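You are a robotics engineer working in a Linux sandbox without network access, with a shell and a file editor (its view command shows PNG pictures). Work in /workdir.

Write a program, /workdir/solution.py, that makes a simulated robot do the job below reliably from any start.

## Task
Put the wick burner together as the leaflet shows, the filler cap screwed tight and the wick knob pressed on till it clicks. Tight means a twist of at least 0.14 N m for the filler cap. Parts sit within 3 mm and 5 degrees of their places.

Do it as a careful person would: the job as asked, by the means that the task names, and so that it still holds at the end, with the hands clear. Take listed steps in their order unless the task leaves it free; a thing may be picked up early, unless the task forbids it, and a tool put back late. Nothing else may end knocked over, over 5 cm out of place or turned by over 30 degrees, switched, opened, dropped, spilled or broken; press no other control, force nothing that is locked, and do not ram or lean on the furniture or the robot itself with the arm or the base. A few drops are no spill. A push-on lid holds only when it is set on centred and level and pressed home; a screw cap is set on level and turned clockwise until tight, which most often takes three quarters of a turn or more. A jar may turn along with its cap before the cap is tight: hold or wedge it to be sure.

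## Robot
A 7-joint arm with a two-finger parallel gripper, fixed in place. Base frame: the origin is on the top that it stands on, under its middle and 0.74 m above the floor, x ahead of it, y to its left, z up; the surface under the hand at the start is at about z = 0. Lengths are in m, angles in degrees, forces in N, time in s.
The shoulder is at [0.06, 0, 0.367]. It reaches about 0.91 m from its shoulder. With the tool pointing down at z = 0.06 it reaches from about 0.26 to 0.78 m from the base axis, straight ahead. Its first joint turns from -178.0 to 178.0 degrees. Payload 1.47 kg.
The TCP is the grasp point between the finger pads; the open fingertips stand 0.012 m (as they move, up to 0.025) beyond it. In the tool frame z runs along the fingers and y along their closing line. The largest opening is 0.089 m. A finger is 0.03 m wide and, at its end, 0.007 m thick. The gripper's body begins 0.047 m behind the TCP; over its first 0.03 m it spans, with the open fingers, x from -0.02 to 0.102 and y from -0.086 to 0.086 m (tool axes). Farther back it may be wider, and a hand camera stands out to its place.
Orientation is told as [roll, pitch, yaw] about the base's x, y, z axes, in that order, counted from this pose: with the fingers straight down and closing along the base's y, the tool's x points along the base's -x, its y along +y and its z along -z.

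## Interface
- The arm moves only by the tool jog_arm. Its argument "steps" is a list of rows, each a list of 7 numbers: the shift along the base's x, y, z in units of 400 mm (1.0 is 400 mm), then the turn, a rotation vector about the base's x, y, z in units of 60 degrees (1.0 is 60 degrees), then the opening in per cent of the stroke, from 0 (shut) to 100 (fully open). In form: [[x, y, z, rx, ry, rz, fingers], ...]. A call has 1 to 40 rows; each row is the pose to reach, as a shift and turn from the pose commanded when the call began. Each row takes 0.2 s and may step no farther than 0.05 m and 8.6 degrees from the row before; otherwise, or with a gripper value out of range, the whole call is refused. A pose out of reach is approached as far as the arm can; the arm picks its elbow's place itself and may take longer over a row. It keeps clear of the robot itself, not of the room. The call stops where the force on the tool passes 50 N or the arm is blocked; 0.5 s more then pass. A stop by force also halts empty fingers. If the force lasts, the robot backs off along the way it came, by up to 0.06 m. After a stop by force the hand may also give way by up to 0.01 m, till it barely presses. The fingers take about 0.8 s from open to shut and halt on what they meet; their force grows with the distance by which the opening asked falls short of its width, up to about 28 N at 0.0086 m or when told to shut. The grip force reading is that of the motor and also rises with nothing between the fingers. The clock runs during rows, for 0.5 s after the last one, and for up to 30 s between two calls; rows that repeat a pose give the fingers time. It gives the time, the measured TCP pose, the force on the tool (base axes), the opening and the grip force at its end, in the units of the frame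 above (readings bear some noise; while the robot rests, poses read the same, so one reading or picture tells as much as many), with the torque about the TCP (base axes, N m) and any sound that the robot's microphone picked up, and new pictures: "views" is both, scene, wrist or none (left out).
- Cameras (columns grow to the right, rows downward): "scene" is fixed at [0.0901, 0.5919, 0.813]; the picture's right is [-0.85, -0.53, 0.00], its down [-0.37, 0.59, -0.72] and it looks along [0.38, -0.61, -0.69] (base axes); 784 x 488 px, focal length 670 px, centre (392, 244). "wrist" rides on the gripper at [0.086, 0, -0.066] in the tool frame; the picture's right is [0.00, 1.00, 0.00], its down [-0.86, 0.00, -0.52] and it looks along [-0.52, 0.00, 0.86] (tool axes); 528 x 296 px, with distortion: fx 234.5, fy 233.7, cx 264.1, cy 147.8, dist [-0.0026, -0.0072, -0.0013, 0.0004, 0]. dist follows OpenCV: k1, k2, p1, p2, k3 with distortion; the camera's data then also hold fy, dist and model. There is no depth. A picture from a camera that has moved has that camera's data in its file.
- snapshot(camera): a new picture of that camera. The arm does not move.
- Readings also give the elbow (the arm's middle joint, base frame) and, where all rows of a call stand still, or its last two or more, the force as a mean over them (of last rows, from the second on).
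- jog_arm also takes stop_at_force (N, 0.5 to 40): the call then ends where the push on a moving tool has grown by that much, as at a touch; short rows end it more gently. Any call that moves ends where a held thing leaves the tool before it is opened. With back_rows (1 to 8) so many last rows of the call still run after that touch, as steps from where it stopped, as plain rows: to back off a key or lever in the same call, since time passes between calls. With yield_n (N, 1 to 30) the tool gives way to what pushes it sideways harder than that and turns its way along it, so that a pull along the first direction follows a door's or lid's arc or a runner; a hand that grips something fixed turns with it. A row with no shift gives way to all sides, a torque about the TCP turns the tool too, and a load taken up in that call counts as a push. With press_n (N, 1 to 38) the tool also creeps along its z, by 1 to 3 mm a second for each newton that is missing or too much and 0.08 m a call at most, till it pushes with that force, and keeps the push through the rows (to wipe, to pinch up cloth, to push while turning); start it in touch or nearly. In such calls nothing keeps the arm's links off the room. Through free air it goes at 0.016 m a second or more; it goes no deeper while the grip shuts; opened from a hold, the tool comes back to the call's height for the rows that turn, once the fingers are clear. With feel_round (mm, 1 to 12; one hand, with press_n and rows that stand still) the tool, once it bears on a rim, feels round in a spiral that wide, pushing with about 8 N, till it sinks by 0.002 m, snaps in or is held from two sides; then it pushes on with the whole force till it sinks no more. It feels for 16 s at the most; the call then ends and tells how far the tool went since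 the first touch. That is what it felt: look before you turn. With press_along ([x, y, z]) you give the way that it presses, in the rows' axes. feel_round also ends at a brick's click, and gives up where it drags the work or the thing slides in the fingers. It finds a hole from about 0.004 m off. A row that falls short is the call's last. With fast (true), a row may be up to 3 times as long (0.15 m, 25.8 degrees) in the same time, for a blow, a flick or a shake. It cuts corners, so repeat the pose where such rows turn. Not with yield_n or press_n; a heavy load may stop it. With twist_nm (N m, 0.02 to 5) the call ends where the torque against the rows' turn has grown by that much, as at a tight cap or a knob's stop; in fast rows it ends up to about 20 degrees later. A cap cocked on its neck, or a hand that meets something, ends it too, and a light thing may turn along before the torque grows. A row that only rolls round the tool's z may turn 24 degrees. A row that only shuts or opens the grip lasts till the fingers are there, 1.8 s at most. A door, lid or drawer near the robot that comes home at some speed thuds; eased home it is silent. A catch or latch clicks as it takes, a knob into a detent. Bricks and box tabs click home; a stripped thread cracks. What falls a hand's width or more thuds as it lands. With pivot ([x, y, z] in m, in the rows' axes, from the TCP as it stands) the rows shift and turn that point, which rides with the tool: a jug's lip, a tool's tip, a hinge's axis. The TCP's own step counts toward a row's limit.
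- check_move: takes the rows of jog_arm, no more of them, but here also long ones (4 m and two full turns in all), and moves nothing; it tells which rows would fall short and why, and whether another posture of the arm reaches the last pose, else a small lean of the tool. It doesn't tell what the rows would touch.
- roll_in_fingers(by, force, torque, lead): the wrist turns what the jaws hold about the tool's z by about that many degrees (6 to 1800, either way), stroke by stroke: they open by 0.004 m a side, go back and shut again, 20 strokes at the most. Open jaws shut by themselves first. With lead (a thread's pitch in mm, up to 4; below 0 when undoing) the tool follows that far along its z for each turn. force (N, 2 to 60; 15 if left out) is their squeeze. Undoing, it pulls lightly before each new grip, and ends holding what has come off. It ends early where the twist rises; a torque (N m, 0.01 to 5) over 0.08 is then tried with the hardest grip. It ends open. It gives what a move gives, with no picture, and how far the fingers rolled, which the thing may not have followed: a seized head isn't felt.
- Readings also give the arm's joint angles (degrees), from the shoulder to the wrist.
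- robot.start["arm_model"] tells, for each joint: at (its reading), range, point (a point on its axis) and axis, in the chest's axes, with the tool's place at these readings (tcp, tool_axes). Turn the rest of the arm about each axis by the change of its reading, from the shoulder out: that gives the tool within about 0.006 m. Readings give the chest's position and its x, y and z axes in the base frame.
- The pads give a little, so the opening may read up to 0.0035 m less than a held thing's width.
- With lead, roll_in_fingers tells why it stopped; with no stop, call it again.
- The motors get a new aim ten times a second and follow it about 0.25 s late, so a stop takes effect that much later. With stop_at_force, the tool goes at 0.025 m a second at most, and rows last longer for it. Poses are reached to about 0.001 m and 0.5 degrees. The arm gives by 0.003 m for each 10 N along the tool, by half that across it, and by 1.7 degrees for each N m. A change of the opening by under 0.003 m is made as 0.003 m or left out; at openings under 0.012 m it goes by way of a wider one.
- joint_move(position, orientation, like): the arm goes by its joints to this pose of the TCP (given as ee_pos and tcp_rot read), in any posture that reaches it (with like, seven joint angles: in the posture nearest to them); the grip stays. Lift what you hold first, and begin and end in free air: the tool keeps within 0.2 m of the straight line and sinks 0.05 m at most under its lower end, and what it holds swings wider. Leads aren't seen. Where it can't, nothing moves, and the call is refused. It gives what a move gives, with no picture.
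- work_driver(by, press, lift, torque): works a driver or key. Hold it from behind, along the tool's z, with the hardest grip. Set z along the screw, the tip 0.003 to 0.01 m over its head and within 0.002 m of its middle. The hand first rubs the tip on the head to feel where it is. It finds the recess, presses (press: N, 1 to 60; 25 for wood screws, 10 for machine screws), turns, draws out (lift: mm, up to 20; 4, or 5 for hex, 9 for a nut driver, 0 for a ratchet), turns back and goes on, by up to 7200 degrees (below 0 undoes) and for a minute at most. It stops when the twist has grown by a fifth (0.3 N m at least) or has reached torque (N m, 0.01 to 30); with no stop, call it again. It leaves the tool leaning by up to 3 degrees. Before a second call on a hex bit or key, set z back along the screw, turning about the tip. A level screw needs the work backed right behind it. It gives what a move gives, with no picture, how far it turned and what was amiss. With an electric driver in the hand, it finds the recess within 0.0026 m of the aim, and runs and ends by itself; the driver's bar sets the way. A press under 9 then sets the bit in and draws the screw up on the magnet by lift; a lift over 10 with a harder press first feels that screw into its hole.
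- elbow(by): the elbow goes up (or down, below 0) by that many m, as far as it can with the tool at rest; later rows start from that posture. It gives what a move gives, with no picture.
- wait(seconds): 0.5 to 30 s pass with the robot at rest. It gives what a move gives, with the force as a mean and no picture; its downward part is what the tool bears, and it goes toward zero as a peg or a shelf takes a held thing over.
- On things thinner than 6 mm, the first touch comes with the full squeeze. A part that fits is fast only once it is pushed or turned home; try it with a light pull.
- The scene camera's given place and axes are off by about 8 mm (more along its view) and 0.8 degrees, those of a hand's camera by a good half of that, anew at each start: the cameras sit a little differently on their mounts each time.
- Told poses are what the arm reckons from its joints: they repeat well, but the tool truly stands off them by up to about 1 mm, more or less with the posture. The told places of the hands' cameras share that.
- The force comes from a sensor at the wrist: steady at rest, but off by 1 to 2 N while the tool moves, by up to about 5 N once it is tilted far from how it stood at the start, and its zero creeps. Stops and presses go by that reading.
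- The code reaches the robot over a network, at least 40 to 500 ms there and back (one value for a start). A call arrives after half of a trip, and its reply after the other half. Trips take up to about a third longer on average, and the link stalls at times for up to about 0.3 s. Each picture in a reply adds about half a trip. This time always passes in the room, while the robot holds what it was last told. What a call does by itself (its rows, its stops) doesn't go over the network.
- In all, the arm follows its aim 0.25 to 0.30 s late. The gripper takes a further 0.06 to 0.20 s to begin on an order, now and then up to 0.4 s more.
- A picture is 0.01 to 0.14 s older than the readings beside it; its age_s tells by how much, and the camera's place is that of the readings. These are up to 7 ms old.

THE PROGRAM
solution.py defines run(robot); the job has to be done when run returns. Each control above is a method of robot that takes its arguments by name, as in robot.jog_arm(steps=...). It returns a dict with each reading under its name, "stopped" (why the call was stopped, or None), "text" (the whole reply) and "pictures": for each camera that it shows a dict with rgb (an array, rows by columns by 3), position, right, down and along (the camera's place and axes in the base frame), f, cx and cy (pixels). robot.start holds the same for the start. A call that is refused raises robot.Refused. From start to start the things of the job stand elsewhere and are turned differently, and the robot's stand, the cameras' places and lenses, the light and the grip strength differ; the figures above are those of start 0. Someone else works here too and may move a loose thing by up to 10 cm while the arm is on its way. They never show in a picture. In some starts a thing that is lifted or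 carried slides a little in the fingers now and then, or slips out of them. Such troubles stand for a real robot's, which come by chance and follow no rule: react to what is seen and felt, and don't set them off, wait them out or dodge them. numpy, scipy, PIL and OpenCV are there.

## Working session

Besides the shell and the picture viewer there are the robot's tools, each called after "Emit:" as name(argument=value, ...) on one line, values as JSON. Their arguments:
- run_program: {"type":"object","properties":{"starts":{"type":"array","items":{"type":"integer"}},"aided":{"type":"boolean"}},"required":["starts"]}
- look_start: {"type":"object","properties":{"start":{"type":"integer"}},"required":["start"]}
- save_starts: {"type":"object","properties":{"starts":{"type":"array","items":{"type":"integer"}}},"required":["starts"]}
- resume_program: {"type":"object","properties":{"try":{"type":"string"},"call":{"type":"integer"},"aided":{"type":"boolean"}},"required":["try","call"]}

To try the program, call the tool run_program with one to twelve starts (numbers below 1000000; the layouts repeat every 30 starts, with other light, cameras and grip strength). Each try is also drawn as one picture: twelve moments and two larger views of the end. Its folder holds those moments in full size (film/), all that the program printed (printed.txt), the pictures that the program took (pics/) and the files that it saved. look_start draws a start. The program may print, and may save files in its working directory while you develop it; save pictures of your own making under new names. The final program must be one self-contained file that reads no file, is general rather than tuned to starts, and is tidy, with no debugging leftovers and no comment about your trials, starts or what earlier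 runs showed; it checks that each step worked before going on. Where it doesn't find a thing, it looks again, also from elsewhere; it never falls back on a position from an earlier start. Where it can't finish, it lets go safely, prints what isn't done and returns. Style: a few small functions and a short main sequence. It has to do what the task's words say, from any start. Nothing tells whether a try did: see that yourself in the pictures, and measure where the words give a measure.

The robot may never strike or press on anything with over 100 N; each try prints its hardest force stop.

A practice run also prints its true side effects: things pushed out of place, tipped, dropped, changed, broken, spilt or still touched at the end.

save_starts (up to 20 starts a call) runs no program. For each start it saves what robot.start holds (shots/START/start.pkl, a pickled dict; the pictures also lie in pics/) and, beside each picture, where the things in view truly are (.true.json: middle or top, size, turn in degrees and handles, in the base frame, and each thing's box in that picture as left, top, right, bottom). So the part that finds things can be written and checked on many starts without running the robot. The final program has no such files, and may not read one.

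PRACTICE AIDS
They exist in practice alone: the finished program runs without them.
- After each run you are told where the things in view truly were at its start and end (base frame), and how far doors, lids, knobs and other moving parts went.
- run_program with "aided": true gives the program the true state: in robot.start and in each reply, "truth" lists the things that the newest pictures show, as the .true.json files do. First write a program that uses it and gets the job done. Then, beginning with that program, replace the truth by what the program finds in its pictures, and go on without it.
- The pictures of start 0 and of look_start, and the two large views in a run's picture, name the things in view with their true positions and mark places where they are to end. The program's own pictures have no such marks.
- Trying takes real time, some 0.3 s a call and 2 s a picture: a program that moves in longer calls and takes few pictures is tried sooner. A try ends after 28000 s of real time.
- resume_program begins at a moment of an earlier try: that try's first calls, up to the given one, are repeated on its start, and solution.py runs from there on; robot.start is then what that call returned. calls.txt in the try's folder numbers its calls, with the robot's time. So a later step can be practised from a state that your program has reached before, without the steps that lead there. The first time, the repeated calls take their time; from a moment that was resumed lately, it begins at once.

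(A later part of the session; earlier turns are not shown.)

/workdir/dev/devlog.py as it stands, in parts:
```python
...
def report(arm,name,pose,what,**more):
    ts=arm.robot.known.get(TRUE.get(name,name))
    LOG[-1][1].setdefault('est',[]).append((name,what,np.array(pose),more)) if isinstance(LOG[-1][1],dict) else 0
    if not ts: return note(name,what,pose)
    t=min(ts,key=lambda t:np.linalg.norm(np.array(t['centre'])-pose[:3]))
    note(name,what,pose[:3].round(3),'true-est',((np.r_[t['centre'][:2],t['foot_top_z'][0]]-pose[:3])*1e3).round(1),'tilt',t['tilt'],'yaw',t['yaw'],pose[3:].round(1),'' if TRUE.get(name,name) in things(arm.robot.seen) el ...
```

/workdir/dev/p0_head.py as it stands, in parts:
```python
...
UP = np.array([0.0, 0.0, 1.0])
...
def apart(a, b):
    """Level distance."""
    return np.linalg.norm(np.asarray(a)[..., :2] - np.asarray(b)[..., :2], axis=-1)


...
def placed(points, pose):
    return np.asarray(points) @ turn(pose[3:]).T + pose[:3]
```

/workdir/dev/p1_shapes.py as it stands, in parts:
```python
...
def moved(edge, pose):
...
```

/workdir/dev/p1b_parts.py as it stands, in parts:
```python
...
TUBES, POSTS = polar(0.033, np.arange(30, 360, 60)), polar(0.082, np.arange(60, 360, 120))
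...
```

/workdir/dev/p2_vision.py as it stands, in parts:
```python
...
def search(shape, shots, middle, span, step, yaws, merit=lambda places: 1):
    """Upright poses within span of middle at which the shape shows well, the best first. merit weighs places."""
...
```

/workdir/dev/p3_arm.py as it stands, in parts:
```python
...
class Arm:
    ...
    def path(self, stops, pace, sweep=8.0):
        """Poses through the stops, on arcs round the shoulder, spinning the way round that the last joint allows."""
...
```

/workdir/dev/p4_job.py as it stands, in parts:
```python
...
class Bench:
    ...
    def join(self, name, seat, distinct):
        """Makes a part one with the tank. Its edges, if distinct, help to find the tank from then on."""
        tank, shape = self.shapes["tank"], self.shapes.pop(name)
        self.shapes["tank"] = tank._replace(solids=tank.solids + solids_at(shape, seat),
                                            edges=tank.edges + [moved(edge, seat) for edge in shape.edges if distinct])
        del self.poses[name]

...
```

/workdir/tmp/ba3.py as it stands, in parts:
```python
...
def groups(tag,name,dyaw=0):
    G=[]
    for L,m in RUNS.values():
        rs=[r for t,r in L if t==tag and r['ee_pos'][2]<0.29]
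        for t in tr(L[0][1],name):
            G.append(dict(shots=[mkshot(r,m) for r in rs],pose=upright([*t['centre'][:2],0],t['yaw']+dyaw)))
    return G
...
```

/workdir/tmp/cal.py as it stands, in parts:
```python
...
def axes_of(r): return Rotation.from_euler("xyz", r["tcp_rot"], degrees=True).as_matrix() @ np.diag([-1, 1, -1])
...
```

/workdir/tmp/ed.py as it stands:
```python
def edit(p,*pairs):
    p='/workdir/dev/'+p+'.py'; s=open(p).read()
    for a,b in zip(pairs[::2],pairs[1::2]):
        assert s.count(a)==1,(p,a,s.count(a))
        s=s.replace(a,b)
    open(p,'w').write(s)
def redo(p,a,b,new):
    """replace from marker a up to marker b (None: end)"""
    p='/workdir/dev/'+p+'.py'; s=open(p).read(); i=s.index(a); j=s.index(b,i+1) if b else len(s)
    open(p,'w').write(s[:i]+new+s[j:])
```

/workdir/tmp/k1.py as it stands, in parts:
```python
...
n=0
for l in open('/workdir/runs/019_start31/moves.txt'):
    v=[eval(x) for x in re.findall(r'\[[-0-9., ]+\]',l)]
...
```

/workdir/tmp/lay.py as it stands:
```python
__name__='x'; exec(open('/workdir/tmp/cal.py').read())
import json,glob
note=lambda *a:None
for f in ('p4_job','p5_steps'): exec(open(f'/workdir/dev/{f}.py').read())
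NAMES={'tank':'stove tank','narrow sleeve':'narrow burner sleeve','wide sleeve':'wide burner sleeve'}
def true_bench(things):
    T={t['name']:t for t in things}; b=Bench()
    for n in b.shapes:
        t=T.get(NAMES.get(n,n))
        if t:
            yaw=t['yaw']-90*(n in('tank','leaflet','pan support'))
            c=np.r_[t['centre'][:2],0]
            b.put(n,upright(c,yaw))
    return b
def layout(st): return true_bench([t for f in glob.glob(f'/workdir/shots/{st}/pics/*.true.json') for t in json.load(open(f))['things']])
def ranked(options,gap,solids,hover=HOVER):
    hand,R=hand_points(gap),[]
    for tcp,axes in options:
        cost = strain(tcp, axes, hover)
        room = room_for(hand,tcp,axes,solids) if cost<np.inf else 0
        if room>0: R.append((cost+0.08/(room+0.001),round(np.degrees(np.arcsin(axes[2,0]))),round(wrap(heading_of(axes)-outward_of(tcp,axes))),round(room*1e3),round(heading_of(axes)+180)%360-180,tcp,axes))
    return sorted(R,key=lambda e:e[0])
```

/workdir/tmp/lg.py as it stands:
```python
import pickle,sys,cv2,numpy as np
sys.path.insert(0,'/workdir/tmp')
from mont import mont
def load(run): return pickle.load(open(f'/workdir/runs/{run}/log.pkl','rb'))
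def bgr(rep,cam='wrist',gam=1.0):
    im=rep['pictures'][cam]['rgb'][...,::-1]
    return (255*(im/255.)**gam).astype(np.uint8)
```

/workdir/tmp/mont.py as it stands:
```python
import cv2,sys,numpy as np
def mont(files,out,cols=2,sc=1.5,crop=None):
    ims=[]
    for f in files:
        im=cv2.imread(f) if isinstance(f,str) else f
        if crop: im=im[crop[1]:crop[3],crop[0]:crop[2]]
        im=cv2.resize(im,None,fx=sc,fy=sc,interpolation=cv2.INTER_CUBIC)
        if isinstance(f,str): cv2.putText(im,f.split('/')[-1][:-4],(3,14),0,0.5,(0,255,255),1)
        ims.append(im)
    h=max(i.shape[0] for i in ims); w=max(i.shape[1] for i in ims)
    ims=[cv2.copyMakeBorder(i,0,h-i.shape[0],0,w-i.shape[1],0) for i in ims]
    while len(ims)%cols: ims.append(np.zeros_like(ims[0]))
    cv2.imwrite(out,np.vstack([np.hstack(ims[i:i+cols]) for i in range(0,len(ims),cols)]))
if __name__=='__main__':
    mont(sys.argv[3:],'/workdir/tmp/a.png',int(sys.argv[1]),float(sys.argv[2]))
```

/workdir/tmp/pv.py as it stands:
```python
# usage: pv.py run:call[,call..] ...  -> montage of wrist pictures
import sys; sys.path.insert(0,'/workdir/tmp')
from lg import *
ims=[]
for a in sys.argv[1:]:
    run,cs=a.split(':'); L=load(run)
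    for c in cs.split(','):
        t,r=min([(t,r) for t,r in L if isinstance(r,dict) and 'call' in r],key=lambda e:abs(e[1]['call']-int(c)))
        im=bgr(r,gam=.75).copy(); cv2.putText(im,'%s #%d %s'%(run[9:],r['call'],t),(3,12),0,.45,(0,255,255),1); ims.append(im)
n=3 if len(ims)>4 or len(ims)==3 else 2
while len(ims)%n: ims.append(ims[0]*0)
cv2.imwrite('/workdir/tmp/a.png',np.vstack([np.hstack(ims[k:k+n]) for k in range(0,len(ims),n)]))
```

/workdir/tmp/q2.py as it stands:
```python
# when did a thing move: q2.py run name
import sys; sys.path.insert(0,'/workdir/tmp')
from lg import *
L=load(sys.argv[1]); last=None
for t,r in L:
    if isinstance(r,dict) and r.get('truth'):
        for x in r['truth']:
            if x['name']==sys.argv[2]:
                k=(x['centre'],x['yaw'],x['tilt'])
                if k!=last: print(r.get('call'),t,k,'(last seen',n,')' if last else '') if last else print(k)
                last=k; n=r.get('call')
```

Emit:
run_program(starts=[90,93,94,95,96,98,101,102,103,104,75,82], aided=true)

```text
start 90: the program ran to its end; ended at 729 s after 392 calls; force stops 0; side effects: none; picture: runs/026_start90/film.png
truly, at the start (base frame, m): stove tank middle [0.501, -0.11, 0.086], turned 171.0 degrees; stove wick middle [0.367, 0.105, 0.025], turned -174.0 degrees; stove wick middle [0.331, 0.101, 0.025], turned -174.0 degrees; stove wick middle [0.295, 0.097, 0.025], turned -174.0 degrees; stove wick middle [0.371, 0.069, 0.025], turned -174.0 degrees; stove wick middle [0.335, 0.065, 0.025], turned -174.0 degrees; stove wick middle [0.299, 0.061, 0.025], turned -174.0 degrees; narrow burner sleeve middle [0.647, 0.085, 0.036], turned -175.0 degrees; flame spreader middle [0.733, 0.088, 0.012], turned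 -157.0 degrees; wide burner sleeve middle [0.687, -0.095, 0.039], turned -179.0 degrees; wind shield middle [0.258, -0.111, 0.049], turned 175.0 degrees; pan support middle [0.851, -0.244, 0.013], turned 164.0 degrees; filler cap middle [0.822, 0.021, 0.009], turned -162.0 degrees; wick knob middle [0.205, 0.031, 0.011], turned -149.0 degrees; wick holder middle [0.333, 0.083, 0.011], turned -174.0 degrees; leaflet middle [0.359, -0.372, 0.133], turned 173.0 degrees
truly, at the end (base frame, m): stove tank middle [0.501, -0.11, 0.086], turned 171.0 degrees; stove wick middle [0.521, -0.084, 0.081], turned -163.0 degrees; stove wick middle [0.513, -0.14, 0.081], turned 157.0 degrees; stove wick middle [0.48, -0.135, 0.081], turned 117.0 degrees; stove wick middle [0.469, -0.104, 0.081], turned 143.0 degrees; stove wick middle [0.489, -0.078, 0.081], turned 146.0 degrees; narrow burner sleeve middle [0.647, 0.085, 0.036], turned -175.0 degrees; flame spreader middle [0.733, 0.088, 0.012], turned -157.0 degrees; wide burner sleeve middle [0.687, -0.095, 0.039], turned -179.0 degrees; wind shield middle [0.258, -0.111, 0.049], turned 175.0 degrees; pan support middle [0.851, -0.244, 0.013], turned 164.0 degrees; filler cap middle [0.642, -0.274, 0.009], turned -148.0 degrees; wick knob middle [0.205, 0.031, 0.011], turned -149.0 degrees; leaflet middle [0.359, -0.372, 0.133], turned 173.0 degrees; stove black tin middle [0.95, -0.43, 0.033], turned -160.0 degrees
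filler cap: the filler cap slipped out of the fingers
filler cap: it does not meet its seat
filler cap: it does not meet its seat
filler cap: the filler cap slipped out of the fingers
filler cap: the filler cap slipped out of the fingers
filler cap: the filler cap slipped out of the fingers
Not done: filler cap, wick knob, narrow sleeve, wide sleeve, flame spreader, wind shield, pan support (the filler cap could not be fitted)

start 93: the program ran to its end; ended at 1503 s after 698 calls; force stops 0; side effects: ws outer on the floor; picture: runs/026_start93/film.png
truly, at the start (base frame, m): stove tank middle [0.5, -0.033, 0.086], turned 170.0 degrees; stove wick middle [0.331, 0.045, 0.025], turned 173.0 degrees; stove wick middle [0.295, 0.049, 0.025], turned 173.0 degrees; stove wick middle [0.259, 0.054, 0.025], turned 173.0 degrees; stove wick middle [0.326, 0.009, 0.025], turned 173.0 degrees; stove wick middle [0.29, 0.014, 0.025], turned 173.0 degrees; stove wick middle [0.255, 0.018, 0.025], turned 173.0 degrees; narrow burner sleeve middle [0.665, 0.089, 0.036], turned -177.0 degrees; flame spreader middle [0.757, 0.093, 0.012], turned -167.0 degrees; wide burner sleeve middle [0.702, -0.126, 0.039], turned 167.0 degrees; wind shield middle [0.275, -0.198, 0.049], turned -143.0 degrees; pan support middle [0.863, -0.169, 0.013], turned -173.0 degrees; filler cap middle [0.773, -0.034, 0.009], turned -161.0 degrees; wick knob middle [0.197, 0.072, 0.011], turned -144.0 degrees; wick holder middle [0.293, 0.031, 0.011], turned 173.0 degrees
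truly, at the end (base frame, m): stove tank middle [0.499, -0.033, 0.086], turned 170.0 degrees; stove wick middle [0.521, -0.008, 0.081], turned -165.0 degrees; stove wick middle [0.532, -0.04, 0.081], turned 35.0 degrees; stove wick middle [0.511, -0.064, 0.081], turned 173.0 degrees; stove wick middle [0.478, -0.059, 0.081], turned 141.0 degrees; stove wick middle [0.467, -0.028, 0.081], turned 143.0 degrees; stove wick middle [0.488, -0.003, 0.081], turned 174.0 degrees; narrow burner sleeve middle [0.499, -0.034, 0.094], turned 159.0 degrees; flame spreader middle [0.757, 0.093, 0.012], turned -167.0 degrees; wind shield middle [0.275, -0.198, 0.049], turned -143.0 degrees; pan support middle [0.863, -0.169, 0.013], turned -173.0 degrees; filler cap middle [0.418, -0.062, 0.062], turned -176.0 degrees; wick knob middle [0.515, 0.051, 0.069], turned -46.0 degrees; wick holder middle [0.293, 0.031, 0.011], turned 173.0 degrees; leaflet middle [0.427, -0.427, 0.133], turned -179.0 degrees
wide sleeve: the wide sleeve slipped out of the fingers
wide sleeve: the wide sleeve is not to be seen
wide sleeve: the wide sleeve is not to be seen
wide sleeve: the wide sleeve is not to be seen
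wide sleeve: the wide sleeve is not to be seen
wide sleeve: the wide sleeve is not to be seen
Not done: wide sleeve, flame spreader, wind shield, pan support (the wide sleeve could not be fitted)

start 94: the program ran to its end; ended at 1294 s after 665 calls; force stops 0; side effects: none; picture: runs/026_start94/film.png
truly, at the start (base frame, m): stove tank middle [0.505, -0.038, 0.086], turned 180.0 degrees; stove wick middle [0.349, 0.008, 0.025], turned 173.0 degrees; stove wick middle [0.314, 0.013, 0.025], turned 173.0 degrees; stove wick middle [0.278, 0.017, 0.025], turned 173.0 degrees; stove wick middle [0.345, -0.027, 0.025], turned 173.0 degrees; stove wick middle [0.309, -0.023, 0.025], turned 173.0 degrees; stove wick middle [0.274, -0.019, 0.025], turned 173.0 degrees; narrow burner sleeve middle [0.683, 0.031, 0.036], turned 154.0 degrees; flame spreader middle [0.782, 0.087, 0.012], turned -145.0 degrees; wide burner sleeve middle [0.685, -0.114, 0.039], turned -175.0 degrees; wind shield middle [0.297, -0.169, 0.049], turned 177.0 degrees; pan support middle [0.867, -0.173, 0.013], turned -143.0 degrees; filler cap middle [0.803, 0.002, 0.009], turned -144.0 degrees; wick knob middle [0.197, 0.038, 0.011], turned 175.0 degrees; wick holder middle [0.312, -0.005, 0.011], turned 173.0 degrees
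truly, at the end (base frame, m): stove tank middle [0.501, -0.046, 0.086], turned -175.0 degrees; stove wick middle [0.515, -0.016, 0.081], turned -174.0 degrees; stove wick middle [0.534, -0.043, 0.081], turned -140.0 degrees; stove wick middle [0.521, -0.073, 0.081], turned 175.0 degrees; stove wick middle [0.488, -0.076, 0.081], turned 121.0 degrees; stove wick middle [0.483, -0.019, 0.081], turned 172.0 degrees; narrow burner sleeve middle [0.502, -0.045, 0.094], turned 135.0 degrees; flame spreader middle [0.502, -0.046, 0.135], turned -160.0 degrees; wide burner sleeve middle [0.501, -0.045, 0.097], turned 179.0 degrees; wind shield middle [0.502, -0.046, 0.101], turned -67.0 degrees; pan support middle [0.507, -0.042, 0.173], turned -55.0 degrees; filler cap middle [0.431, -0.095, 0.062], turned 58.0 degrees; wick knob middle [0.494, 0.04, 0.069], turned 43.0 degrees; wick holder middle [0.312, -0.005, 0.011], turned 173.0 degrees; leaflet middle [0.339, -0.357, 0.133], turned -177.0 degrees
wick 5: the fingers do not get round it
narrow sleeve: the grip missed
wide sleeve: the wide sleeve slipped out of the fingers
wind shield: the tank is not where it was

start 95: the program ran to its end; ended at 1099 s after 658 calls; force stops 0; side effects: none; picture: runs/026_start95/film.png
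truly, at the start (base frame, m): stove tank middle [0.506, -0.112, 0.086], turned -172.0 degrees; stove wick middle [0.312, 0.037, 0.025], turned -162.0 degrees; stove wick middle [0.278, 0.026, 0.025], turned -162.0 degrees; stove wick middle [0.244, 0.015, 0.025], turned -162.0 degrees; stove wick middle [0.323, 0.002, 0.025], turned -162.0 degrees; stove wick middle [0.289, -0.009, 0.025], turned -162.0 degrees; stove wick middle [0.255, -0.019, 0.025], turned -162.0 degrees; narrow burner sleeve middle [0.578, 0.081, 0.036], turned 140.0 degrees; flame spreader middle [0.742, 0.038, 0.012], turned -180.0 degrees; wide burner sleeve middle [0.716, -0.166, 0.039], turned 178.0 degrees; wind shield middle [0.272, -0.199, 0.049], turned -176.0 degrees; pan support middle [0.877, -0.135, 0.013], turned -178.0 degrees; filler cap middle [0.81, 0.07, 0.009], turned -173.0 degrees; wick knob middle [0.155, -0.123, 0.011], turned 169.0 degrees
truly, at the end (base frame, m): stove tank middle [0.505, -0.112, 0.086], turned -172.0 degrees; stove wick middle [0.517, -0.082, 0.081], turned 30.0 degrees; stove wick middle [0.538, -0.108, 0.081], turned 122.0 degrees; stove wick middle [0.525, -0.139, 0.081], turned -168.0 degrees; stove wick middle [0.492, -0.143, 0.081], turned 149.0 degrees; narrow burner sleeve middle [0.505, -0.113, 0.094], turned 114.0 degrees; flame spreader middle [0.506, -0.113, 0.135], turned 158.0 degrees; wide burner sleeve middle [0.505, -0.113, 0.097], turned 178.0 degrees; wind shield middle [0.504, -0.112, 0.101], turned -53.0 degrees; pan support middle [0.506, -0.119, 0.173], turned -172.0 degrees; filler cap middle [0.436, -0.165, 0.062], turned -28.0 degrees; wick knob middle [0.493, -0.027, 0.069], turned -172.0 degrees; wick holder middle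 [0.284, 0.009, 0.011], turned -162.0 degrees; leaflet middle [0.371, -0.42, 0.133], turned -176.0 degrees
filler cap: the filler cap slipped out of the fingers

start 96: the program ran to its end; ended at 1309 s after 652 calls; force stops 0; side effects: none; picture: runs/026_start96/film.png
truly, at the start (base frame, m): stove tank middle [0.287, -0.402, 0.086], turned 135.0 degrees; stove wick middle [0.259, -0.197, 0.025], turned 133.0 degrees; stove wick middle [0.234, -0.171, 0.025], turned 133.0 degrees; stove wick middle [0.209, -0.145, 0.025], turned 133.0 degrees; stove wick middle [0.233, -0.222, 0.025], turned 133.0 degrees; stove wick middle [0.208, -0.196, 0.025], turned 133.0 degrees; stove wick middle [0.183, -0.17, 0.025], turned 133.0 degrees; narrow burner sleeve middle [0.497, -0.372, 0.036], turned 168.0 degrees; flame spreader middle [0.515, -0.565, 0.012], turned 136.0 degrees; wide burner sleeve middle [0.382, -0.56, 0.039], turned 129.0 degrees; wind shield middle [0.131, -0.283, 0.049], turned 123.0 degrees; pan support middle [0.448, -0.738, 0.013], turned 124.0 degrees; filler cap middle [0.606, -0.618, 0.009], turned 102.0 degrees; wick knob middle [0.101, -0.157, 0.011], turned 146.0 degrees; wick holder middle [0.221, -0.183, 0.011], turned 133.0 degrees; leaflet middle [0.031, -0.51, 0.133], turned 140.0 degrees
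truly, at the end (base frame, m): stove tank middle [0.286, -0.4, 0.086], turned 134.0 degrees; stove wick middle [0.319, -0.392, 0.081], turned 163.0 degrees; stove wick middle [0.309, -0.424, 0.081], turned -35.0 degrees; stove wick middle [0.277, -0.432, 0.081], turned 126.0 degrees; stove wick middle [0.254, -0.409, 0.081], turned 18.0 degrees; stove wick middle [0.296, -0.369, 0.081], turned 115.0 degrees; flame spreader middle [0.287, -0.401, 0.135], turned 124.0 degrees; wide burner sleeve middle [0.286, -0.4, 0.097], turned 115.0 degrees; wind shield middle [0.286, -0.401, 0.101], turned 47.0 degrees; pan support middle [0.282, -0.405, 0.173], turned 133.0 degrees; filler cap middle [0.204, -0.376, 0.062], turned 65.0 degrees; wick knob middle [0.348, -0.341, 0.069], turned 43.0 degrees; leaflet middle [0.031, -0.51, 0.133], turned 140.0 degrees; wick holder middle [0.221, -0.183, 0.011], turned 133.0 degrees

start 98: the program ran to its end; ended at 312 s after 153 calls; force stops 0; side effects: none; picture: runs/026_start98/film.png
truly, at the start (base frame, m): stove tank middle [0.51, -0.084, 0.086], turned 179.0 degrees; stove wick middle [0.336, -0.004, 0.025], turned 148.0 degrees; stove wick middle [0.306, 0.016, 0.025], turned 148.0 degrees; stove wick middle [0.276, 0.035, 0.025], turned 148.0 degrees; stove wick middle [0.317, -0.034, 0.025], turned 148.0 degrees; stove wick middle [0.287, -0.015, 0.025], turned 148.0 degrees; stove wick middle [0.256, 0.005, 0.025], turned 148.0 degrees; narrow burner sleeve middle [0.67, 0.063, 0.036], turned 171.0 degrees; flame spreader middle [0.751, 0.065, 0.012], turned 168.0 degrees; wide burner sleeve middle [0.684, -0.089, 0.039], turned 179.0 degrees; wind shield middle [0.303, -0.154, 0.049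], turned 179.0 degrees; pan support middle [0.836, -0.211, 0.013], turned 172.0 degrees; filler cap middle [0.848, 0.068, 0.009], turned 161.0 degrees; wick knob middle [0.151, -0.092, 0.011], turned 170.0 degrees; wick holder middle [0.296, 0.0, 0.011], turned 148.0 degrees
truly, at the end (base frame, m): stove tank middle [0.51, -0.084, 0.086], turned 179.0 degrees; stove wick middle [0.336, -0.004, 0.025], turned 148.0 degrees; stove wick middle [0.306, 0.016, 0.025], turned 148.0 degrees; stove wick middle [0.276, 0.035, 0.025], turned 148.0 degrees; stove wick middle [0.317, -0.034, 0.025], turned 148.0 degrees; stove wick middle [0.287, -0.015, 0.025], turned 148.0 degrees; stove wick middle [0.256, 0.005, 0.025], turned 148.0 degrees; narrow burner sleeve middle [0.67, 0.063, 0.036], turned 171.0 degrees; flame spreader middle [0.751, 0.065, 0.012], turned 168.0 degrees; wide burner sleeve middle [0.684, -0.089, 0.039], turned 179.0 degrees; wind shield middle [0.303, -0.154, 0.049], turned 179.0 degrees; pan support middle [0.836, -0.211, 0.013], turned 172.0 degrees; filler cap middle [0.848, 0.068, 0.009], turned 161.0 degrees; wick knob middle [0.151, -0.092, 0.011], turned 170.0 degrees
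wick 1: it is out of reach
wick 1: it is out of reach
wick 1: it is out of reach
wick 1: it is out of reach
wick 1: it is out of reach
wick 1: it is out of reach
Not done: wick 1, wick 2, wick 3, wick 4, wick 5, wick 6, filler cap, wick knob, narrow sleeve, wide sleeve, flame spreader, wind shield, pan support (the wick 1 could not be fitted)

start 101: the program ran to its end; ended at 1157 s after 602 calls; force stops 0; side effects: none; picture: runs/026_start101/film.png
truly, at the start (base frame, m): stove tank middle [0.507, -0.087, 0.086], turned 178.0 degrees; stove wick middle [0.345, 0.074, 0.025], turned 175.0 degrees; stove wick middle [0.31, 0.077, 0.025], turned 175.0 degrees; stove wick middle [0.274, 0.081, 0.025], turned 175.0 degrees; stove wick middle [0.342, 0.038, 0.025], turned 175.0 degrees; stove wick middle [0.306, 0.042, 0.025], turned 175.0 degrees; stove wick middle [0.27, 0.045, 0.025], turned 175.0 degrees; narrow burner sleeve middle [0.567, 0.072, 0.036], turned -157.0 degrees; flame spreader middle [0.767, 0.054, 0.012], turned 169.0 degrees; wide burner sleeve middle [0.686, -0.152, 0.039], turned 175.0 degrees; wind shield middle [0.298, -0.197, 0.049], turned 178.0 degrees; pan support middle [0.884, -0.139, 0.013], turned -168.0 degrees; filler cap middle [0.845, 0.104, 0.009], turned 179.0 degrees; wick knob middle [0.266, -0.048, 0.011], turned -149.0 degrees; leaflet middle [0.37, -0.406, 0.133], turned 173.0 degrees; wick holder middle [0.308, 0.06, 0.011], turned 175.0 degrees
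truly, at the end (base frame, m): stove tank middle [0.506, -0.088, 0.086], turned 178.0 degrees; stove wick middle [0.524, -0.061, 0.081], turned -169.0 degrees; stove wick middle [0.539, -0.09, 0.081], turned 168.0 degrees; stove wick middle [0.522, -0.117, 0.081], turned 165.0 degrees; stove wick middle [0.488, -0.116, 0.081], turned 129.0 degrees; stove wick middle [0.491, -0.059, 0.081], turned 151.0 degrees; flame spreader middle [0.507, -0.089, 0.135], turned 151.0 degrees; wide burner sleeve middle [0.506, -0.089, 0.097], turned -174.0 degrees; wind shield middle [0.506, -0.088, 0.101], turned -56.0 degrees; pan support middle [0.506, -0.094, 0.173], turned 177.0 degrees; filler cap middle [0.43, -0.128, 0.062], turned 109.0 degrees; wick knob middle [0.51, -0.002, 0.069], turned -140.0 degrees; wick holder middle [0.308, 0.059, 0.011], turned 174.0 degrees; leaflet middle [0.37, -0.406, 0.133], turned 173.0 degrees

start 102: the program ran to its end; ended at 949 s after 572 calls; force stops 0; side effects: none; picture: runs/026_start102/film.png
truly, at the start (base frame, m): stove tank middle [0.532, -0.161, 0.086], turned 136.0 degrees; stove wick middle [0.436, -0.017, 0.025], turned 132.0 degrees; stove wick middle [0.412, 0.01, 0.025], turned 132.0 degrees; stove wick middle [0.388, 0.036, 0.025], turned 132.0 degrees; stove wick middle [0.409, -0.041, 0.025], turned 132.0 degrees; stove wick middle [0.385, -0.015, 0.025], turned 132.0 degrees; stove wick middle [0.361, 0.012, 0.025], turned 132.0 degrees; narrow burner sleeve middle [0.673, -0.255, 0.036], turned 130.0 degrees; flame spreader middle [0.754, -0.196, 0.012], turned 116.0 degrees; wide burner sleeve middle [0.575, -0.373, 0.039], turned 130.0 degrees; wind shield middle [0.275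, -0.104, 0.049], turned 128.0 degrees; pan support middle [0.656, -0.566, 0.013], turned 120.0 degrees; filler cap middle [0.681, -0.343, 0.009], turned 117.0 degrees; wick knob middle [0.498, 0.077, 0.011], turned 140.0 degrees; leaflet middle [0.252, -0.406, 0.133], turned 137.0 degrees; wick holder middle [0.398, -0.002, 0.011], turned 132.0 degrees
truly, at the end (base frame, m): stove tank middle [0.532, -0.161, 0.086], turned 136.0 degrees; stove wick middle [0.564, -0.152, 0.081], turned 120.0 degrees; stove wick middle [0.524, -0.193, 0.081], turned -180.0 degrees; stove wick middle [0.5, -0.17, 0.081], turned 107.0 degrees; stove wick middle [0.508, -0.138, 0.081], turned 50.0 degrees; stove wick middle [0.54, -0.129, 0.081], turned 100.0 degrees; flame spreader middle [0.532, -0.161, 0.135], turned 116.0 degrees; wide burner sleeve middle [0.531, -0.16, 0.097], turned 149.0 degrees; wind shield middle [0.531, -0.16, 0.101], turned 130.0 degrees; pan support middle [0.527, -0.166, 0.173], turned 135.0 degrees; filler cap middle [0.448, -0.14, 0.062], turned 127.0 degrees; wick knob middle [0.592, -0.1, 0.069], turned 168.0 degrees; wick holder middle [0.398, -0.002, 0.011], turned 132.0 degrees; leaflet middle [0.252, -0.406, 0.133], turned 137.0 degrees

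start 103: the program ran to its end; ended at 1111 s after 616 calls; force stops 0; side effects: none; picture: runs/026_start103/film.png
truly, at the start (base frame, m): stove tank middle [0.456, 0.26, 0.086], turned 179.0 degrees; stove wick middle [0.273, 0.35, 0.025], turned 169.0 degrees; stove wick middle [0.237, 0.357, 0.025], turned 169.0 degrees; stove wick middle [0.202, 0.364, 0.025], turned 169.0 degrees; stove wick middle [0.265, 0.314, 0.025], turned 169.0 degrees; stove wick middle [0.23, 0.321, 0.025], turned 169.0 degrees; stove wick middle [0.195, 0.328, 0.025], turned 169.0 degrees; narrow burner sleeve middle [0.573, 0.433, 0.036], turned -156.0 degrees; flame spreader middle [0.715, 0.399, 0.012], turned 148.0 degrees; wide burner sleeve middle [0.648, 0.25, 0.039], turned -173.0 degrees; wind shield middle [0.243, 0.166, 0.049], turned -167.0 degrees; pan support middle [0.732, 0.088, 0.013], turned -170.0 degrees; filler cap middle [0.738, 0.273, 0.009], turned 168.0 degrees; wick knob middle [0.233, 0.443, 0.011], turned 162.0 degrees; wick holder middle [0.234, 0.339, 0.011], turned 169.0 degrees
truly, at the end (base frame, m): stove tank middle [0.45, 0.256, 0.086], turned 178.0 degrees; stove wick middle [0.468, 0.284, 0.081], turned 143.0 degrees; stove wick middle [0.483, 0.255, 0.081], turned -167.0 degrees; stove wick middle [0.466, 0.227, 0.081], turned -170.0 degrees; stove wick middle [0.435, 0.285, 0.081], turned 118.0 degrees; narrow burner sleeve middle [0.45, 0.256, 0.094], turned -43.0 degrees; flame spreader middle [0.449, 0.256, 0.135], turned -105.0 degrees; wide burner sleeve middle [0.45, 0.256, 0.097], turned -173.0 degrees; wind shield middle [0.449, 0.256, 0.101], turned -161.0 degrees; pan support middle [0.456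, 0.26, 0.173], turned -62.0 degrees; filler cap middle [0.374, 0.216, 0.062], turned -33.0 degrees; wick knob middle [0.452, 0.342, 0.069], turned -130.0 degrees; leaflet middle [0.394, -0.066, 0.133], turned 178.0 degrees; wick holder middle [0.234, 0.339, 0.011], turned 169.0 degrees
wick knob: the grip missed
narrow sleeve: the narrow sleeve slipped out of the fingers
pan support: the pan support slipped out of the fingers

start 104: the program ran to its end; ended at 1161 s after 564 calls; force stops 0; side effects: none; picture: runs/026_start104/film.png
truly, at the start (base frame, m): stove tank middle [0.503, -0.087, 0.086], turned 177.0 degrees; stove wick middle [0.341, 0.103, 0.025], turned 176.0 degrees; stove wick middle [0.305, 0.106, 0.025], turned 176.0 degrees; stove wick middle [0.269, 0.108, 0.025], turned 176.0 degrees; stove wick middle [0.339, 0.067, 0.025], turned 176.0 degrees; stove wick middle [0.303, 0.07, 0.025], turned 176.0 degrees; stove wick middle [0.267, 0.072, 0.025], turned 176.0 degrees; narrow burner sleeve middle [0.696, 0.002, 0.036], turned 166.0 degrees; flame spreader middle [0.669, 0.098, 0.012], turned -179.0 degrees; wide burner sleeve middle [0.685, -0.113, 0.039], turned 179.0 degrees; wind shield middle [0.25, -0.122, 0.049], turned 164.0 degrees; pan support middle [0.859, -0.194, 0.013], turned 155.0 degrees; filler cap middle [0.775, 0.064, 0.009], turned 166.0 degrees; wick knob middle [0.26, -0.006, 0.011], turned -156.0 degrees; wick holder middle [0.304, 0.088, 0.011], turned 176.0 degrees; leaflet middle [0.475, -0.366, 0.133], turned 171.0 degrees
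truly, at the end (base frame, m): stove tank middle [0.503, -0.087, 0.086], turned 177.0 degrees; stove wick middle [0.521, -0.059, 0.081], turned -161.0 degrees; stove wick middle [0.536, -0.089, 0.081], turned 160.0 degrees; stove wick middle [0.518, -0.116, 0.081], turned 163.0 degrees; stove wick middle [0.485, -0.115, 0.081], turned 113.0 degrees; narrow burner sleeve middle [0.503, -0.087, 0.094], turned 157.0 degrees; flame spreader middle [0.504, -0.087, 0.135], turned 157.0 degrees; wide burner sleeve middle [0.503, -0.086, 0.097], turned 164.0 degrees; wind shield middle [0.503, -0.086, 0.101], turned -166.0 degrees; pan support middle [0.503, -0.094, 0.173], turned 177.0 degrees; filler cap middle [0.426, -0.126, 0.062], turned -1.0 degrees; wick knob middle [0.507, -0.001, 0.069], turned 158.0 degrees; leaflet middle [0.475, -0.366, 0.133], turned 171.0 degrees; wick holder middle [0.304, 0.088, 0.011], turned 176.0 degrees

start 75: the program ran to its end; ended at 1185 s after 657 calls; force stops 0; side effects: none; picture: runs/026_start75/film.png
truly, at the start (base frame, m): stove tank middle [0.516, -0.029, 0.086], turned -179.0 degrees; stove wick middle [0.318, 0.085, 0.025], turned -179.0 degrees; stove wick middle [0.282, 0.084, 0.025], turned -179.0 degrees; stove wick middle [0.246, 0.083, 0.025], turned -179.0 degrees; stove wick middle [0.318, 0.049, 0.025], turned -179.0 degrees; stove wick middle [0.282, 0.048, 0.025], turned -179.0 degrees; stove wick middle [0.246, 0.047, 0.025], turned -179.0 degrees; narrow burner sleeve middle [0.665, -0.025, 0.036], turned -179.0 degrees; flame spreader middle [0.709, 0.087, 0.012], turned -169.0 degrees; wide burner sleeve middle [0.691, -0.132, 0.039], turned 179.0 degrees; wind shield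 middle [0.256, -0.156, 0.049], turned 163.0 degrees; pan support middle [0.853, -0.18, 0.013], turned -169.0 degrees; filler cap middle [0.828, 0.066, 0.009], turned 172.0 degrees; wick knob middle [0.157, 0.028, 0.011], turned -160.0 degrees; leaflet middle [0.466, -0.382, 0.133], turned -176.0 degrees
truly, at the end (base frame, m): stove tank middle [0.516, -0.029, 0.086], turned -179.0 degrees; stove wick middle [0.499, -0.001, 0.081], turned 157.0 degrees; stove wick middle [0.5, -0.058, 0.081], turned -85.0 degrees; stove wick middle [0.534, -0.057, 0.081], turned -174.0 degrees; stove wick middle [0.549, -0.028, 0.081], turned 23.0 degrees; stove wick middle [0.532, -0.001, 0.081], turned 26.0 degrees; flame spreader middle [0.517, -0.029, 0.135], turned -175.0 degrees; wide burner sleeve middle [0.516, -0.029, 0.097], turned -174.0 degrees; wind shield middle [0.515, -0.029, 0.101], turned -104.0 degrees; pan support middle [0.516, -0.035, 0.173], turned -179.0 degrees; filler cap middle [0.443, -0.074, 0.062], turned 18.0 degrees; wick knob middle [0.515, 0.057, 0.069], turned -67.0 degrees; wick holder middle [0.282, 0.066, 0.011], turned -179.0 degrees; leaflet middle [0.466, -0.382, 0.133], turned -176.0 degrees
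wick knob: the grip missed
wind shield: the wind shield slipped out of the fingers

start 82: the program ran to its end; ended at 1330 s after 668 calls; force stops 0; side effects: none; picture: runs/026_start82/film.png
truly, at the start (base frame, m): stove tank middle [0.375, 0.323, 0.086], turned -135.0 degrees; stove wick middle [0.179, 0.264, 0.025], turned -101.0 degrees; stove wick middle [0.172, 0.228, 0.025], turned -101.0 degrees; stove wick middle [0.165, 0.193, 0.025], turned -101.0 degrees; stove wick middle [0.214, 0.257, 0.025], turned -101.0 degrees; stove wick middle [0.207, 0.222, 0.025], turned -101.0 degrees; stove wick middle [0.2, 0.186, 0.025], turned -101.0 degrees; narrow burner sleeve middle [0.496, 0.457, 0.036], turned -156.0 degrees; flame spreader middle [0.607, 0.41, 0.012], turned -148.0 degrees; wide burner sleeve middle [0.582, 0.276, 0.039], turned -140.0 degrees; wind shield middle [0.282, 0.093, 0.049], turned -150.0 degrees; pan support middle [0.762, 0.446, 0.013], turned -141.0 degrees; filler cap middle [0.477, 0.573, 0.009], turned -156.0 degrees; wick knob middle [0.173, 0.024, 0.011], turned -174.0 degrees; wick holder middle [0.189, 0.225, 0.011], turned -101.0 degrees
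truly, at the end (base frame, m): stove tank middle [0.374, 0.322, 0.086], turned -135.0 degrees; stove wick middle [0.366, 0.354, 0.081], turned -84.0 degrees; stove wick middle [0.397, 0.345, 0.081], turned 97.0 degrees; stove wick middle [0.406, 0.313, 0.081], turned -83.0 degrees; stove wick middle [0.383, 0.29, 0.081], turned -175.0 degrees; stove wick middle [0.342, 0.331, 0.081], turned -128.0 degrees; narrow burner sleeve middle [0.374, 0.322, 0.094], turned -150.0 degrees; flame spreader middle [0.375, 0.322, 0.135], turned -143.0 degrees; wide burner sleeve middle [0.374, 0.322, 0.097], turned -150.0 degrees; wind shield middle [0.374, 0.322, 0.101], turned -136.0 degrees; pan support middle [0.379, 0.316, 0.173], turned -135.0 degrees; filler cap middle [0.351, 0.239, 0.062], turned -153.0 degrees; wick knob middle [0.314, 0.383, 0.069], turned -37.0 degrees; wick holder middle [0.189, 0.225, 0.011], turned -101.0 degrees
wick knob: the fingers do not get round it
wick knob: the grip missed
pan support: the pan support slipped out of the fingers
```

```bash
cd /workdir
cat > tmp/sl.py <<'EOF'
import sys,glob,re; sys.path.insert(0,'/workdir/tmp')
from lg import *
for d in sorted(glob.glob('/workdir/runs/%s_*'%sys.argv[1])):
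    run=d.split('/')[-1]; N=open(d+'/notes.txt').read().split('\n'); M={int(l.split()[0][1:]):l for l in open(d+'/moves.txt') if l.strip()}
    L=None
    for i,l in enumerate(N):
        if 'TROUBLE' in l and ('slipped' in l or len(sys.argv)>2):
            L=L or load(run); c=int(l.split()[0][1:]); p=max(k for k in M if k<c)
            prev=[x for x in N[:i] if re.search(r' (look|lifted|hover|close|aside) ',x) and 'true-est' in x][-1]
            name=re.search(r'the (.*) slipped',l); name=name[1] if name else ' '.join(l.split()[3:5]); tn=name.replace(' sleeve',' burner sleeve')
            aft=[(x['centre'],x['tilt']) for t,r in L if isinstance(r,dict) and r.get('call',0)>c and r.get('truth') for x in r['truth'] if x['name']==tn][:1]
            f=lambda k:re.search(r'\[(.*?)\] \[(.*?)\] F \[(.*?)\].*gap (\S+ \S+)',M[k]).groups()
            print(run[9:],'#%d'%c,name,'after',re.search(r' (look|lifted|hover|close|aside) ',prev)[1],'| prev z',f(p)[0].split()[-1],f(p)[3],'| at',f(c)[0],f(c)[2],re.findall(r'row \d+',M[c])[:1],'->',aft)
EOF
python tmp/sl.py 026; echo 98; awk '/===== wick 1/,/TROUBLE/' runs/026_start98/notes.txt | cut -c1-170 | head; grep holder runs/026_start98/notes.txt | head -4 | cut -c1-150
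```

```text
103 #430 narrow sleeve after look | prev z 0.0754 0.0473 27.6 | at 0.5721, 0.432, 0.1054 0.2, -0.3, -0.3 ['row 4'] -> [([0.563, 0.439, 0.036], 0)]
103 #582 pan support after lifted | prev z 0.1103 0.0257 28.2 | at 0.72, 0.1548, 0.2998 0.1, -0.7, -1.1 ['row 7'] -> [([0.734, 0.088, 0.013], 0)]
75 #556 wind shield after lifted | prev z 0.1867 0.0049 27.2 | at 0.2385, -0.2028, 0.4077 0.6, 0.8, 0.3 ['row 9'] -> [([0.001, -0.31, 0.062], 171)]
82 #619 pan support after look | prev z 0.0614 0.026 28.1 | at 0.6881, 0.366, 0.111 -1.5, 0.4, -0.7 ['row 3'] -> [([0.726, 0.399, 0.013], 0)]
90 #264 filler cap after lifted | prev z 0.1095 0.0304 28.0 | at 0.7833, 0.0055, 0.3327 -0.2, 0.4, 0.4 ['row 8'] -> [([0.797, 0.017, 0.009], 180)]
90 #361 filler cap after lifted | prev z 0.1073 0.0308 28.2 | at 0.6444, -0.3103, 0.3232 -0.2, 0.4, -0.5 ['row 7'] -> [([0.663, -0.289, 0.012], 167)]
90 #375 filler cap after look | prev z 0.0567 0.0308 27.8 | at 0.6584, -0.2824, 0.1081 -0.3, 0.7, -0.4 ['row 3'] -> [([0.642, -0.274, 0.009], 180)]
90 #390 filler cap after look | prev z 0.0583 0.0296 0.4 | at 0.6406, -0.2748, 0.0639 -0.2, 0.7, 0.0 ['row 1'] -> [([0.642, -0.274, 0.009], 180)]
93 #474 wide sleeve after lifted | prev z 0.1658 0.0056 27.0 | at 0.707, -0.0846, 0.3357 -0.2, 0.0, -0.6 ['row 6'] -> [([0.852, 0.166, 0.042], 87)]
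94 #495 wide sleeve after lifted | prev z 0.1662 0.0052 27.2 | at 0.689, -0.0729, 0.3281 0.9, 0.1, -0.2 ['row 6'] -> [([0.685, -0.114, 0.039], 0)]
95 #259 filler cap after look | prev z 0.0309 0.0308 27.9 | at 0.807, 0.0697, 0.0607 -0.4, 0.5, -0.4 ['row 4'] -> [([0.81, 0.073, 0.009], 0)]
98
#85 t191 ===== wick 1
#89 t202 chose #0 of 17 twist -95 lean 0 room 20.0 posture [50. 48. 82.] [-55.  52. -24.  47.  18.  84.  89.]
#90 t202 wick holder still 0.00 [ 0.43  -0.582  0.   ] true-est [-133.9  581.8    0. ] tilt 0 yaw 148.0 [  0.    0.  175.6] (old)
#90 t202 wick holder above 0.18 [ 0.508 -0.628  0.   ] true-est [-211.9  628.     0. ] tilt 0 yaw 148.0 [  0.    0.  179.3] (old)
#91 t202    ? row 6, 7, 8 (row 6: joint 7 at its end (1 is at the shoulder); short by 0.005 m and 61.0 deg
#92 t202    ? row 6, 7, 8, 9 (row 6: joint 7 at its end (1 is at the shoulder); short by 0.004 m and 61.0 
#94 t204 chose #2 of 17 twist -95 lean 0 room 20.0 posture [50. 48. 82.] [-54.  51. -24.  49.  18.  82.  89.]
#95 t204 wick holder still 0.00 [ 0.416 -0.582  0.   ] true-est [-119.9  581.8    0. ] tilt 0 yaw 148.0 [  -0.    -0.  -176.4] (old)
#95 t204 wick holder above 0.20 [ 0.504 -0.627  0.   ] true-est [-207.9  627.2    0. ] tilt 0 yaw 148.0 [  0.    0.  179.5] (old)
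#107 t227 wick holder scan 0.51 [ 0.51  -0.487  0.   ] true-est [-213.9  486.9    0. ] tilt 0 yaw 148.0 [  -0.    -0.  -179.5] (old)
#34 t82 wick holder scan 0.48 [ 0.591 -0.485  0.   ] true-est [-294.9  484.7    0. ] tilt 0 yaw 148.0 [ 0.   0.  -0.1] 
#40 t96 wick holder still 0.01 [ 0.588 -0.492  0.   ] true-est [-291.9  491.7    0. ] tilt 0 yaw 148.0 [ 0.   0.  -4.1] (old)
#40 t96 wick holder above 0.16 [ 0.598 -0.553  0.   ] true-est [-301.9  552.6    0. ] tilt 0 yaw 148.0 [ 0.   0.  -0.4] (old)
#44 t98 wick holder still 0.01 [ 0.6   -0.488  0.   ] true-est [-303.9  487.7    0. ] tilt 0 yaw 148.0 [ 0.   0.  -4.1] (old)
```

```bash
cd /workdir
for s in 94 103 96; do echo $s; python tmp/q2.py 026_start$s "stove tank" | cut -c1-100 | head -9; done; grep -B6 -E "TROUBLE (wick 5|wind)" runs/026_start94/notes.txt | cut -c1-160; grep -A1 -h "TROUBLE.*missed" runs/026_*/notes.txt | grep trouble | cut -c1-120;  python tmp/pv.py 026_start98:$(grep -E "^#.*leaflet" runs/026_start98/notes.txt | head -1 | cut -d' ' -f1 | tr -d '#' | awk '{print $1-8","$1-6","$1-4","$1-2","$1",40"}')
```

```text
94
([0.505, -0.038, 0.086], 180.0, 0)
192 wick 5 trouble ([0.503, -0.044, 0.086], -177.0, 0) (last seen 186 )
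197 wick holder above ([0.501, -0.046, 0.086], -175.0, 0) (last seen 192 )
103
([0.456, 0.26, 0.086], 179.0, 0)
269 filler cap seated ([0.449, 0.256, 0.086], 178.0, 0) (last seen 264 )
356 filler cap done ([0.45, 0.256, 0.086], 178.0, 0) (last seen 273 )
96
([0.287, -0.402, 0.086], 135.0, 0)
298 filler cap seated ([0.286, -0.4, 0.086], 134.0, 0) (last seen 293 )
#185 t382 chose #0 of 130 twist 5 lean -15 room 7.4 posture [ 14. 158.  23.] [  3.  -5.   1. 159.  -2.  41.  -4.]
#186 t382 wick 5 look 0.55 [0.313 0.012 0.004] true-est [1.4 0.6 0. ] tilt 0 yaw 173.0 [  0.   0. -13.] 
#188 t385    ! ["stopped in row 3: the force on the tool changed by as much as was asked; the commanded pose now lies on the row's line, as far along as the too
#189 t388    ! ["stopped in row 8: the force on the tool changed by as much as was asked; the commanded pose now lies on the row's line, as far along as the too
#190 t389    ! ["stopped in row 3: the force on the tool changed by as much as was asked; the commanded pose now lies on the row's line, as far along as the too
#191 t391    ! ["stopped in row 2: the force on the tool changed by as much as was asked; the commanded pose now lies on the row's line, as far along as the too
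#191 t391 TROUBLE wick 5 the fingers do not get round it
--
#574 t1117 chose #0 of 11 twist 0 lean 0 room 20.0 posture [19. 82. 79.] [-16.  19.  12.  82.  -4.  80.   2.]
#575 t1117 tank still 0.28 [ 0.501 -0.045  0.   ] true-est [ 0.2 -0.7  0. ] tilt 0 yaw -175.0 [ 0.   0.  93.6] 
#575 t1117 tank above 0.31 [ 0.496 -0.048  0.   ] true-est [4.8 1.8 0. ] tilt 0 yaw -175.0 [ 0.  0. 87.] 
#577 t1123 chose #0 of 25 twist -4 lean 0 room 2.1 posture [ 11. 135.  34.] [-13.  -1.  14. 130.   0.  52.   4.]
#578 t1123 wind shield hover by grip [ 0.495 -0.049  0.155] true-est [ 1.   0.8 -6.9] tilt 1 yaw -66.0 [  -0.3   -0.2 -152.9] 
#578 t1123 tank sighted 0.25 [ 0.501 -0.045  0.   ] true-est [ 0.4 -0.9  0. ] tilt 0 yaw -175.0 [ 0.   0.  87.9] 
#578 t1123 TROUBLE wind shield the tank is not where it was
#369 t718 wick knob trouble [0.233 0.44  0.   ] true-est [62.2 -9.4  0. ] tilt 0 yaw 165.0 [ 0.   0.  92.1] 
#404 t773 wick knob trouble [ 0.146 -0.477  0.   ] true-est [58.7 72.8  0. ] tilt 0 yaw 116.0 [0.  0.  7.2] 
#427 t878 wick knob trouble [0.196 0.37  0.   ] true-est [-44.2 -46.7   0. ] tilt 0 yaw -58.0 [ -0.   -0.  -94.6] 
#450 t898 narrow sleeve trouble [0.682 0.031 0.   ] true-est [-40.2  78.4   0. ] tilt 0 yaw 152.0 [ 0.   0.  91.8] 
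```

View /workdir/tmp/a.png

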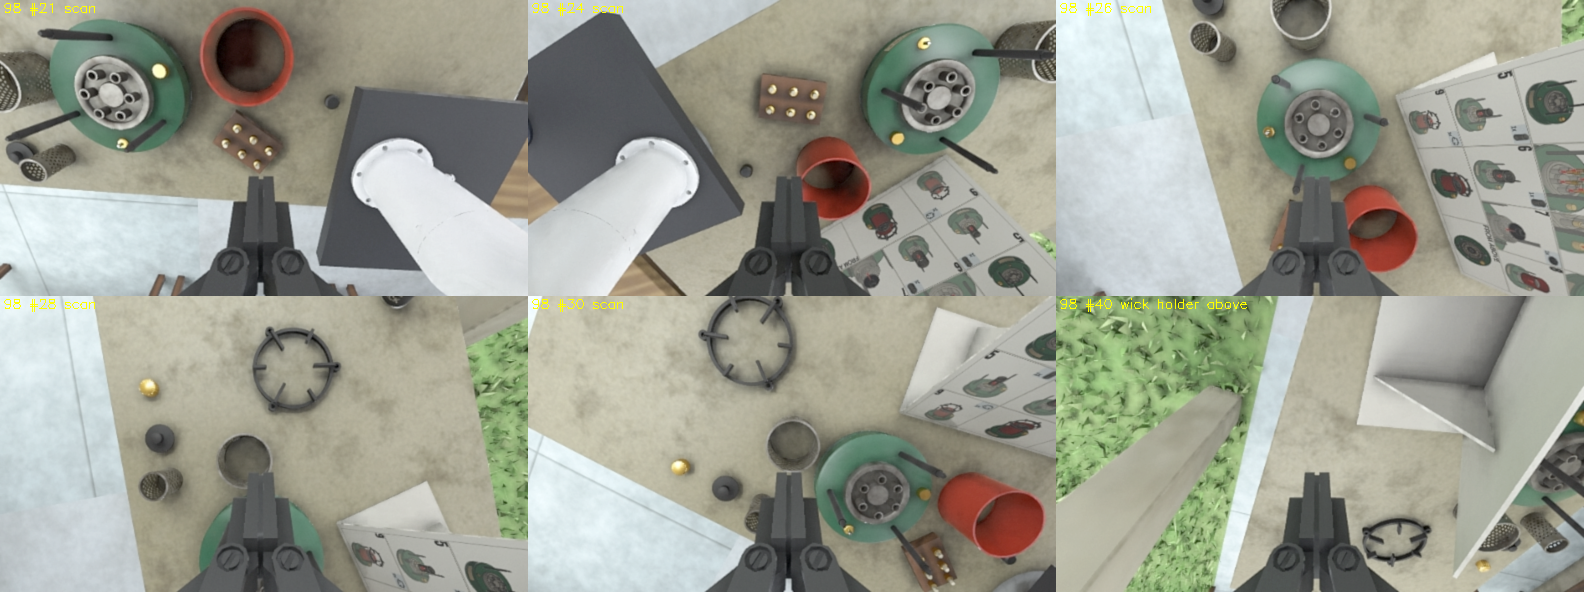

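```bash
cd /workdir && cat > tmp/q1.py <<'EOF'
exec(open('/workdir/tmp/lay.py').read())
import re
run=sys.argv[1]; b=layout(int(run.split('start')[1])%30)
M={int(l.split()[0][1:]):l for l in open(f'/workdir/runs/{run}/moves.txt')}
for c in sys.argv[2:]:
    g=re.search(r'\[(.*?)\] \[(.*?)\] F \[(.*?)\] T \[(.*?)\]',M[int(c)]).groups(); v=[np.array(eval(x)) for x in g]
    ax=axes_of({'tcp_rot':v[1]}); tcp=v[0]; print(c,tcp,'F',v[2]@ax,'T',v[3]@ax)
    for p in placed(POSTS,b.tank):
        if apart(p,tcp)<.16: print('   ',[((p+z*UP-tcp)@ax).round(3) for z in (.13,.15,.172)])
EOF
python tmp/q1.py 026_start94 187 188 189; for f in runs/02[56]_*/notes.txt; do awk '/===== filler/,/===== wick knob/' $f | grep -E "foot above|after feel|cap close" | grep -A2 "close" | grep -v "^--" | sed -E 's/.*true-est (\[.*\]) tilt ([0-9]+).*/\1 t\2/; s/.*seat ([-0-9.]+).*/ seat \1/; s/.*feeling/ feel/' | tr '\n' ' ' | cut -c1-150; echo " ${f:9:7}"; done
```

```text
187 [0.3178 0.0144 0.0881] F [-0.8814 -6.6457 -3.9048] T [-0.5155  0.4011 -0.5751]
    [array([ 0.103,  0.009, -0.069]), array([ 0.098,  0.009, -0.088]), array([ 0.092,  0.009, -0.11 ])]
188 [0.3175 0.014  0.0841] F [0.4208 0.288  0.0032] T [ 0.057  -0.0419  0.0263]
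    [array([ 0.102,  0.009, -0.073]), array([ 0.097,  0.009, -0.092]), array([ 0.092,  0.01 , -0.113])]
189 [0.3164 0.0145 0.0662] F [-0.4768 -2.2878 -0.8237] T [-0.1389  0.0938 -0.2324]
    [array([ 0.099,  0.009, -0.091]), array([ 0.094,  0.009, -0.11 ]), array([ 0.088,  0.009, -0.131])]
[-0.1 -0.5 -0.3] t0  seat -0.2 
 start61
[-1.3  0.1  0.6] t0  seat -0.5 
 start62
[ 0.5 -0.2  1.2] t0  seat -0.5 
 start67
[ 0.9  0.8 -0. ] t0  seat 1.1 
 start69
 start70
[ 0.3 -0.1 -1. ] t0  seat 0.5 
 start75
[-0.1 -0.4 -0.5] t0  seat -0.2 
 start76
[-0.1 -0.1  0.3] t0  seat -0.2 
 start77
[0.7 0.3 0.2] t1  seat 1.0 
 start78
[0.9 1.4 0.2] t1  seat 5.0  feel -1.6 
 start82
[-1.1 -0.3  0.2] t0  seat -1.0 
 start87
 start89
[-0.1 -0.2 -0.6] t0  seat -0.1 
 start10
[ 0.3  0.3 -0.3] t0  seat -0.3 
 start10
[ 0.6  0.9 -5. ] t2  seat 3.6  feel 2.3 
 start10
[-1.8 -0.3  1. ] t0  seat -1.0 
 start10
[-0.   0.5 -0.2] t0  seat 0.2 
 start75
[-0.9 -1.2  0.1] t0  seat -0.4 
 start82
[-0.8  0.1 -3.3] t179  seat 8.6  seat 2.8 [ 1.1  0.1 -0.4] t180  seat 5.5  feel 4.5 
 start90
[ 0.4 -0.  -0.2] t0  seat -0.3 
 start93
[0.3 0.2 0.2] t0  seat -0.2 
 start94
[-1.1 -0.5 -3.6] t2  seat 2.8  feel 0.9 
 start95
[-1.6  0.8 -0.8] t1  seat 5.6  feel -2.4 
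 start96
 start98
```

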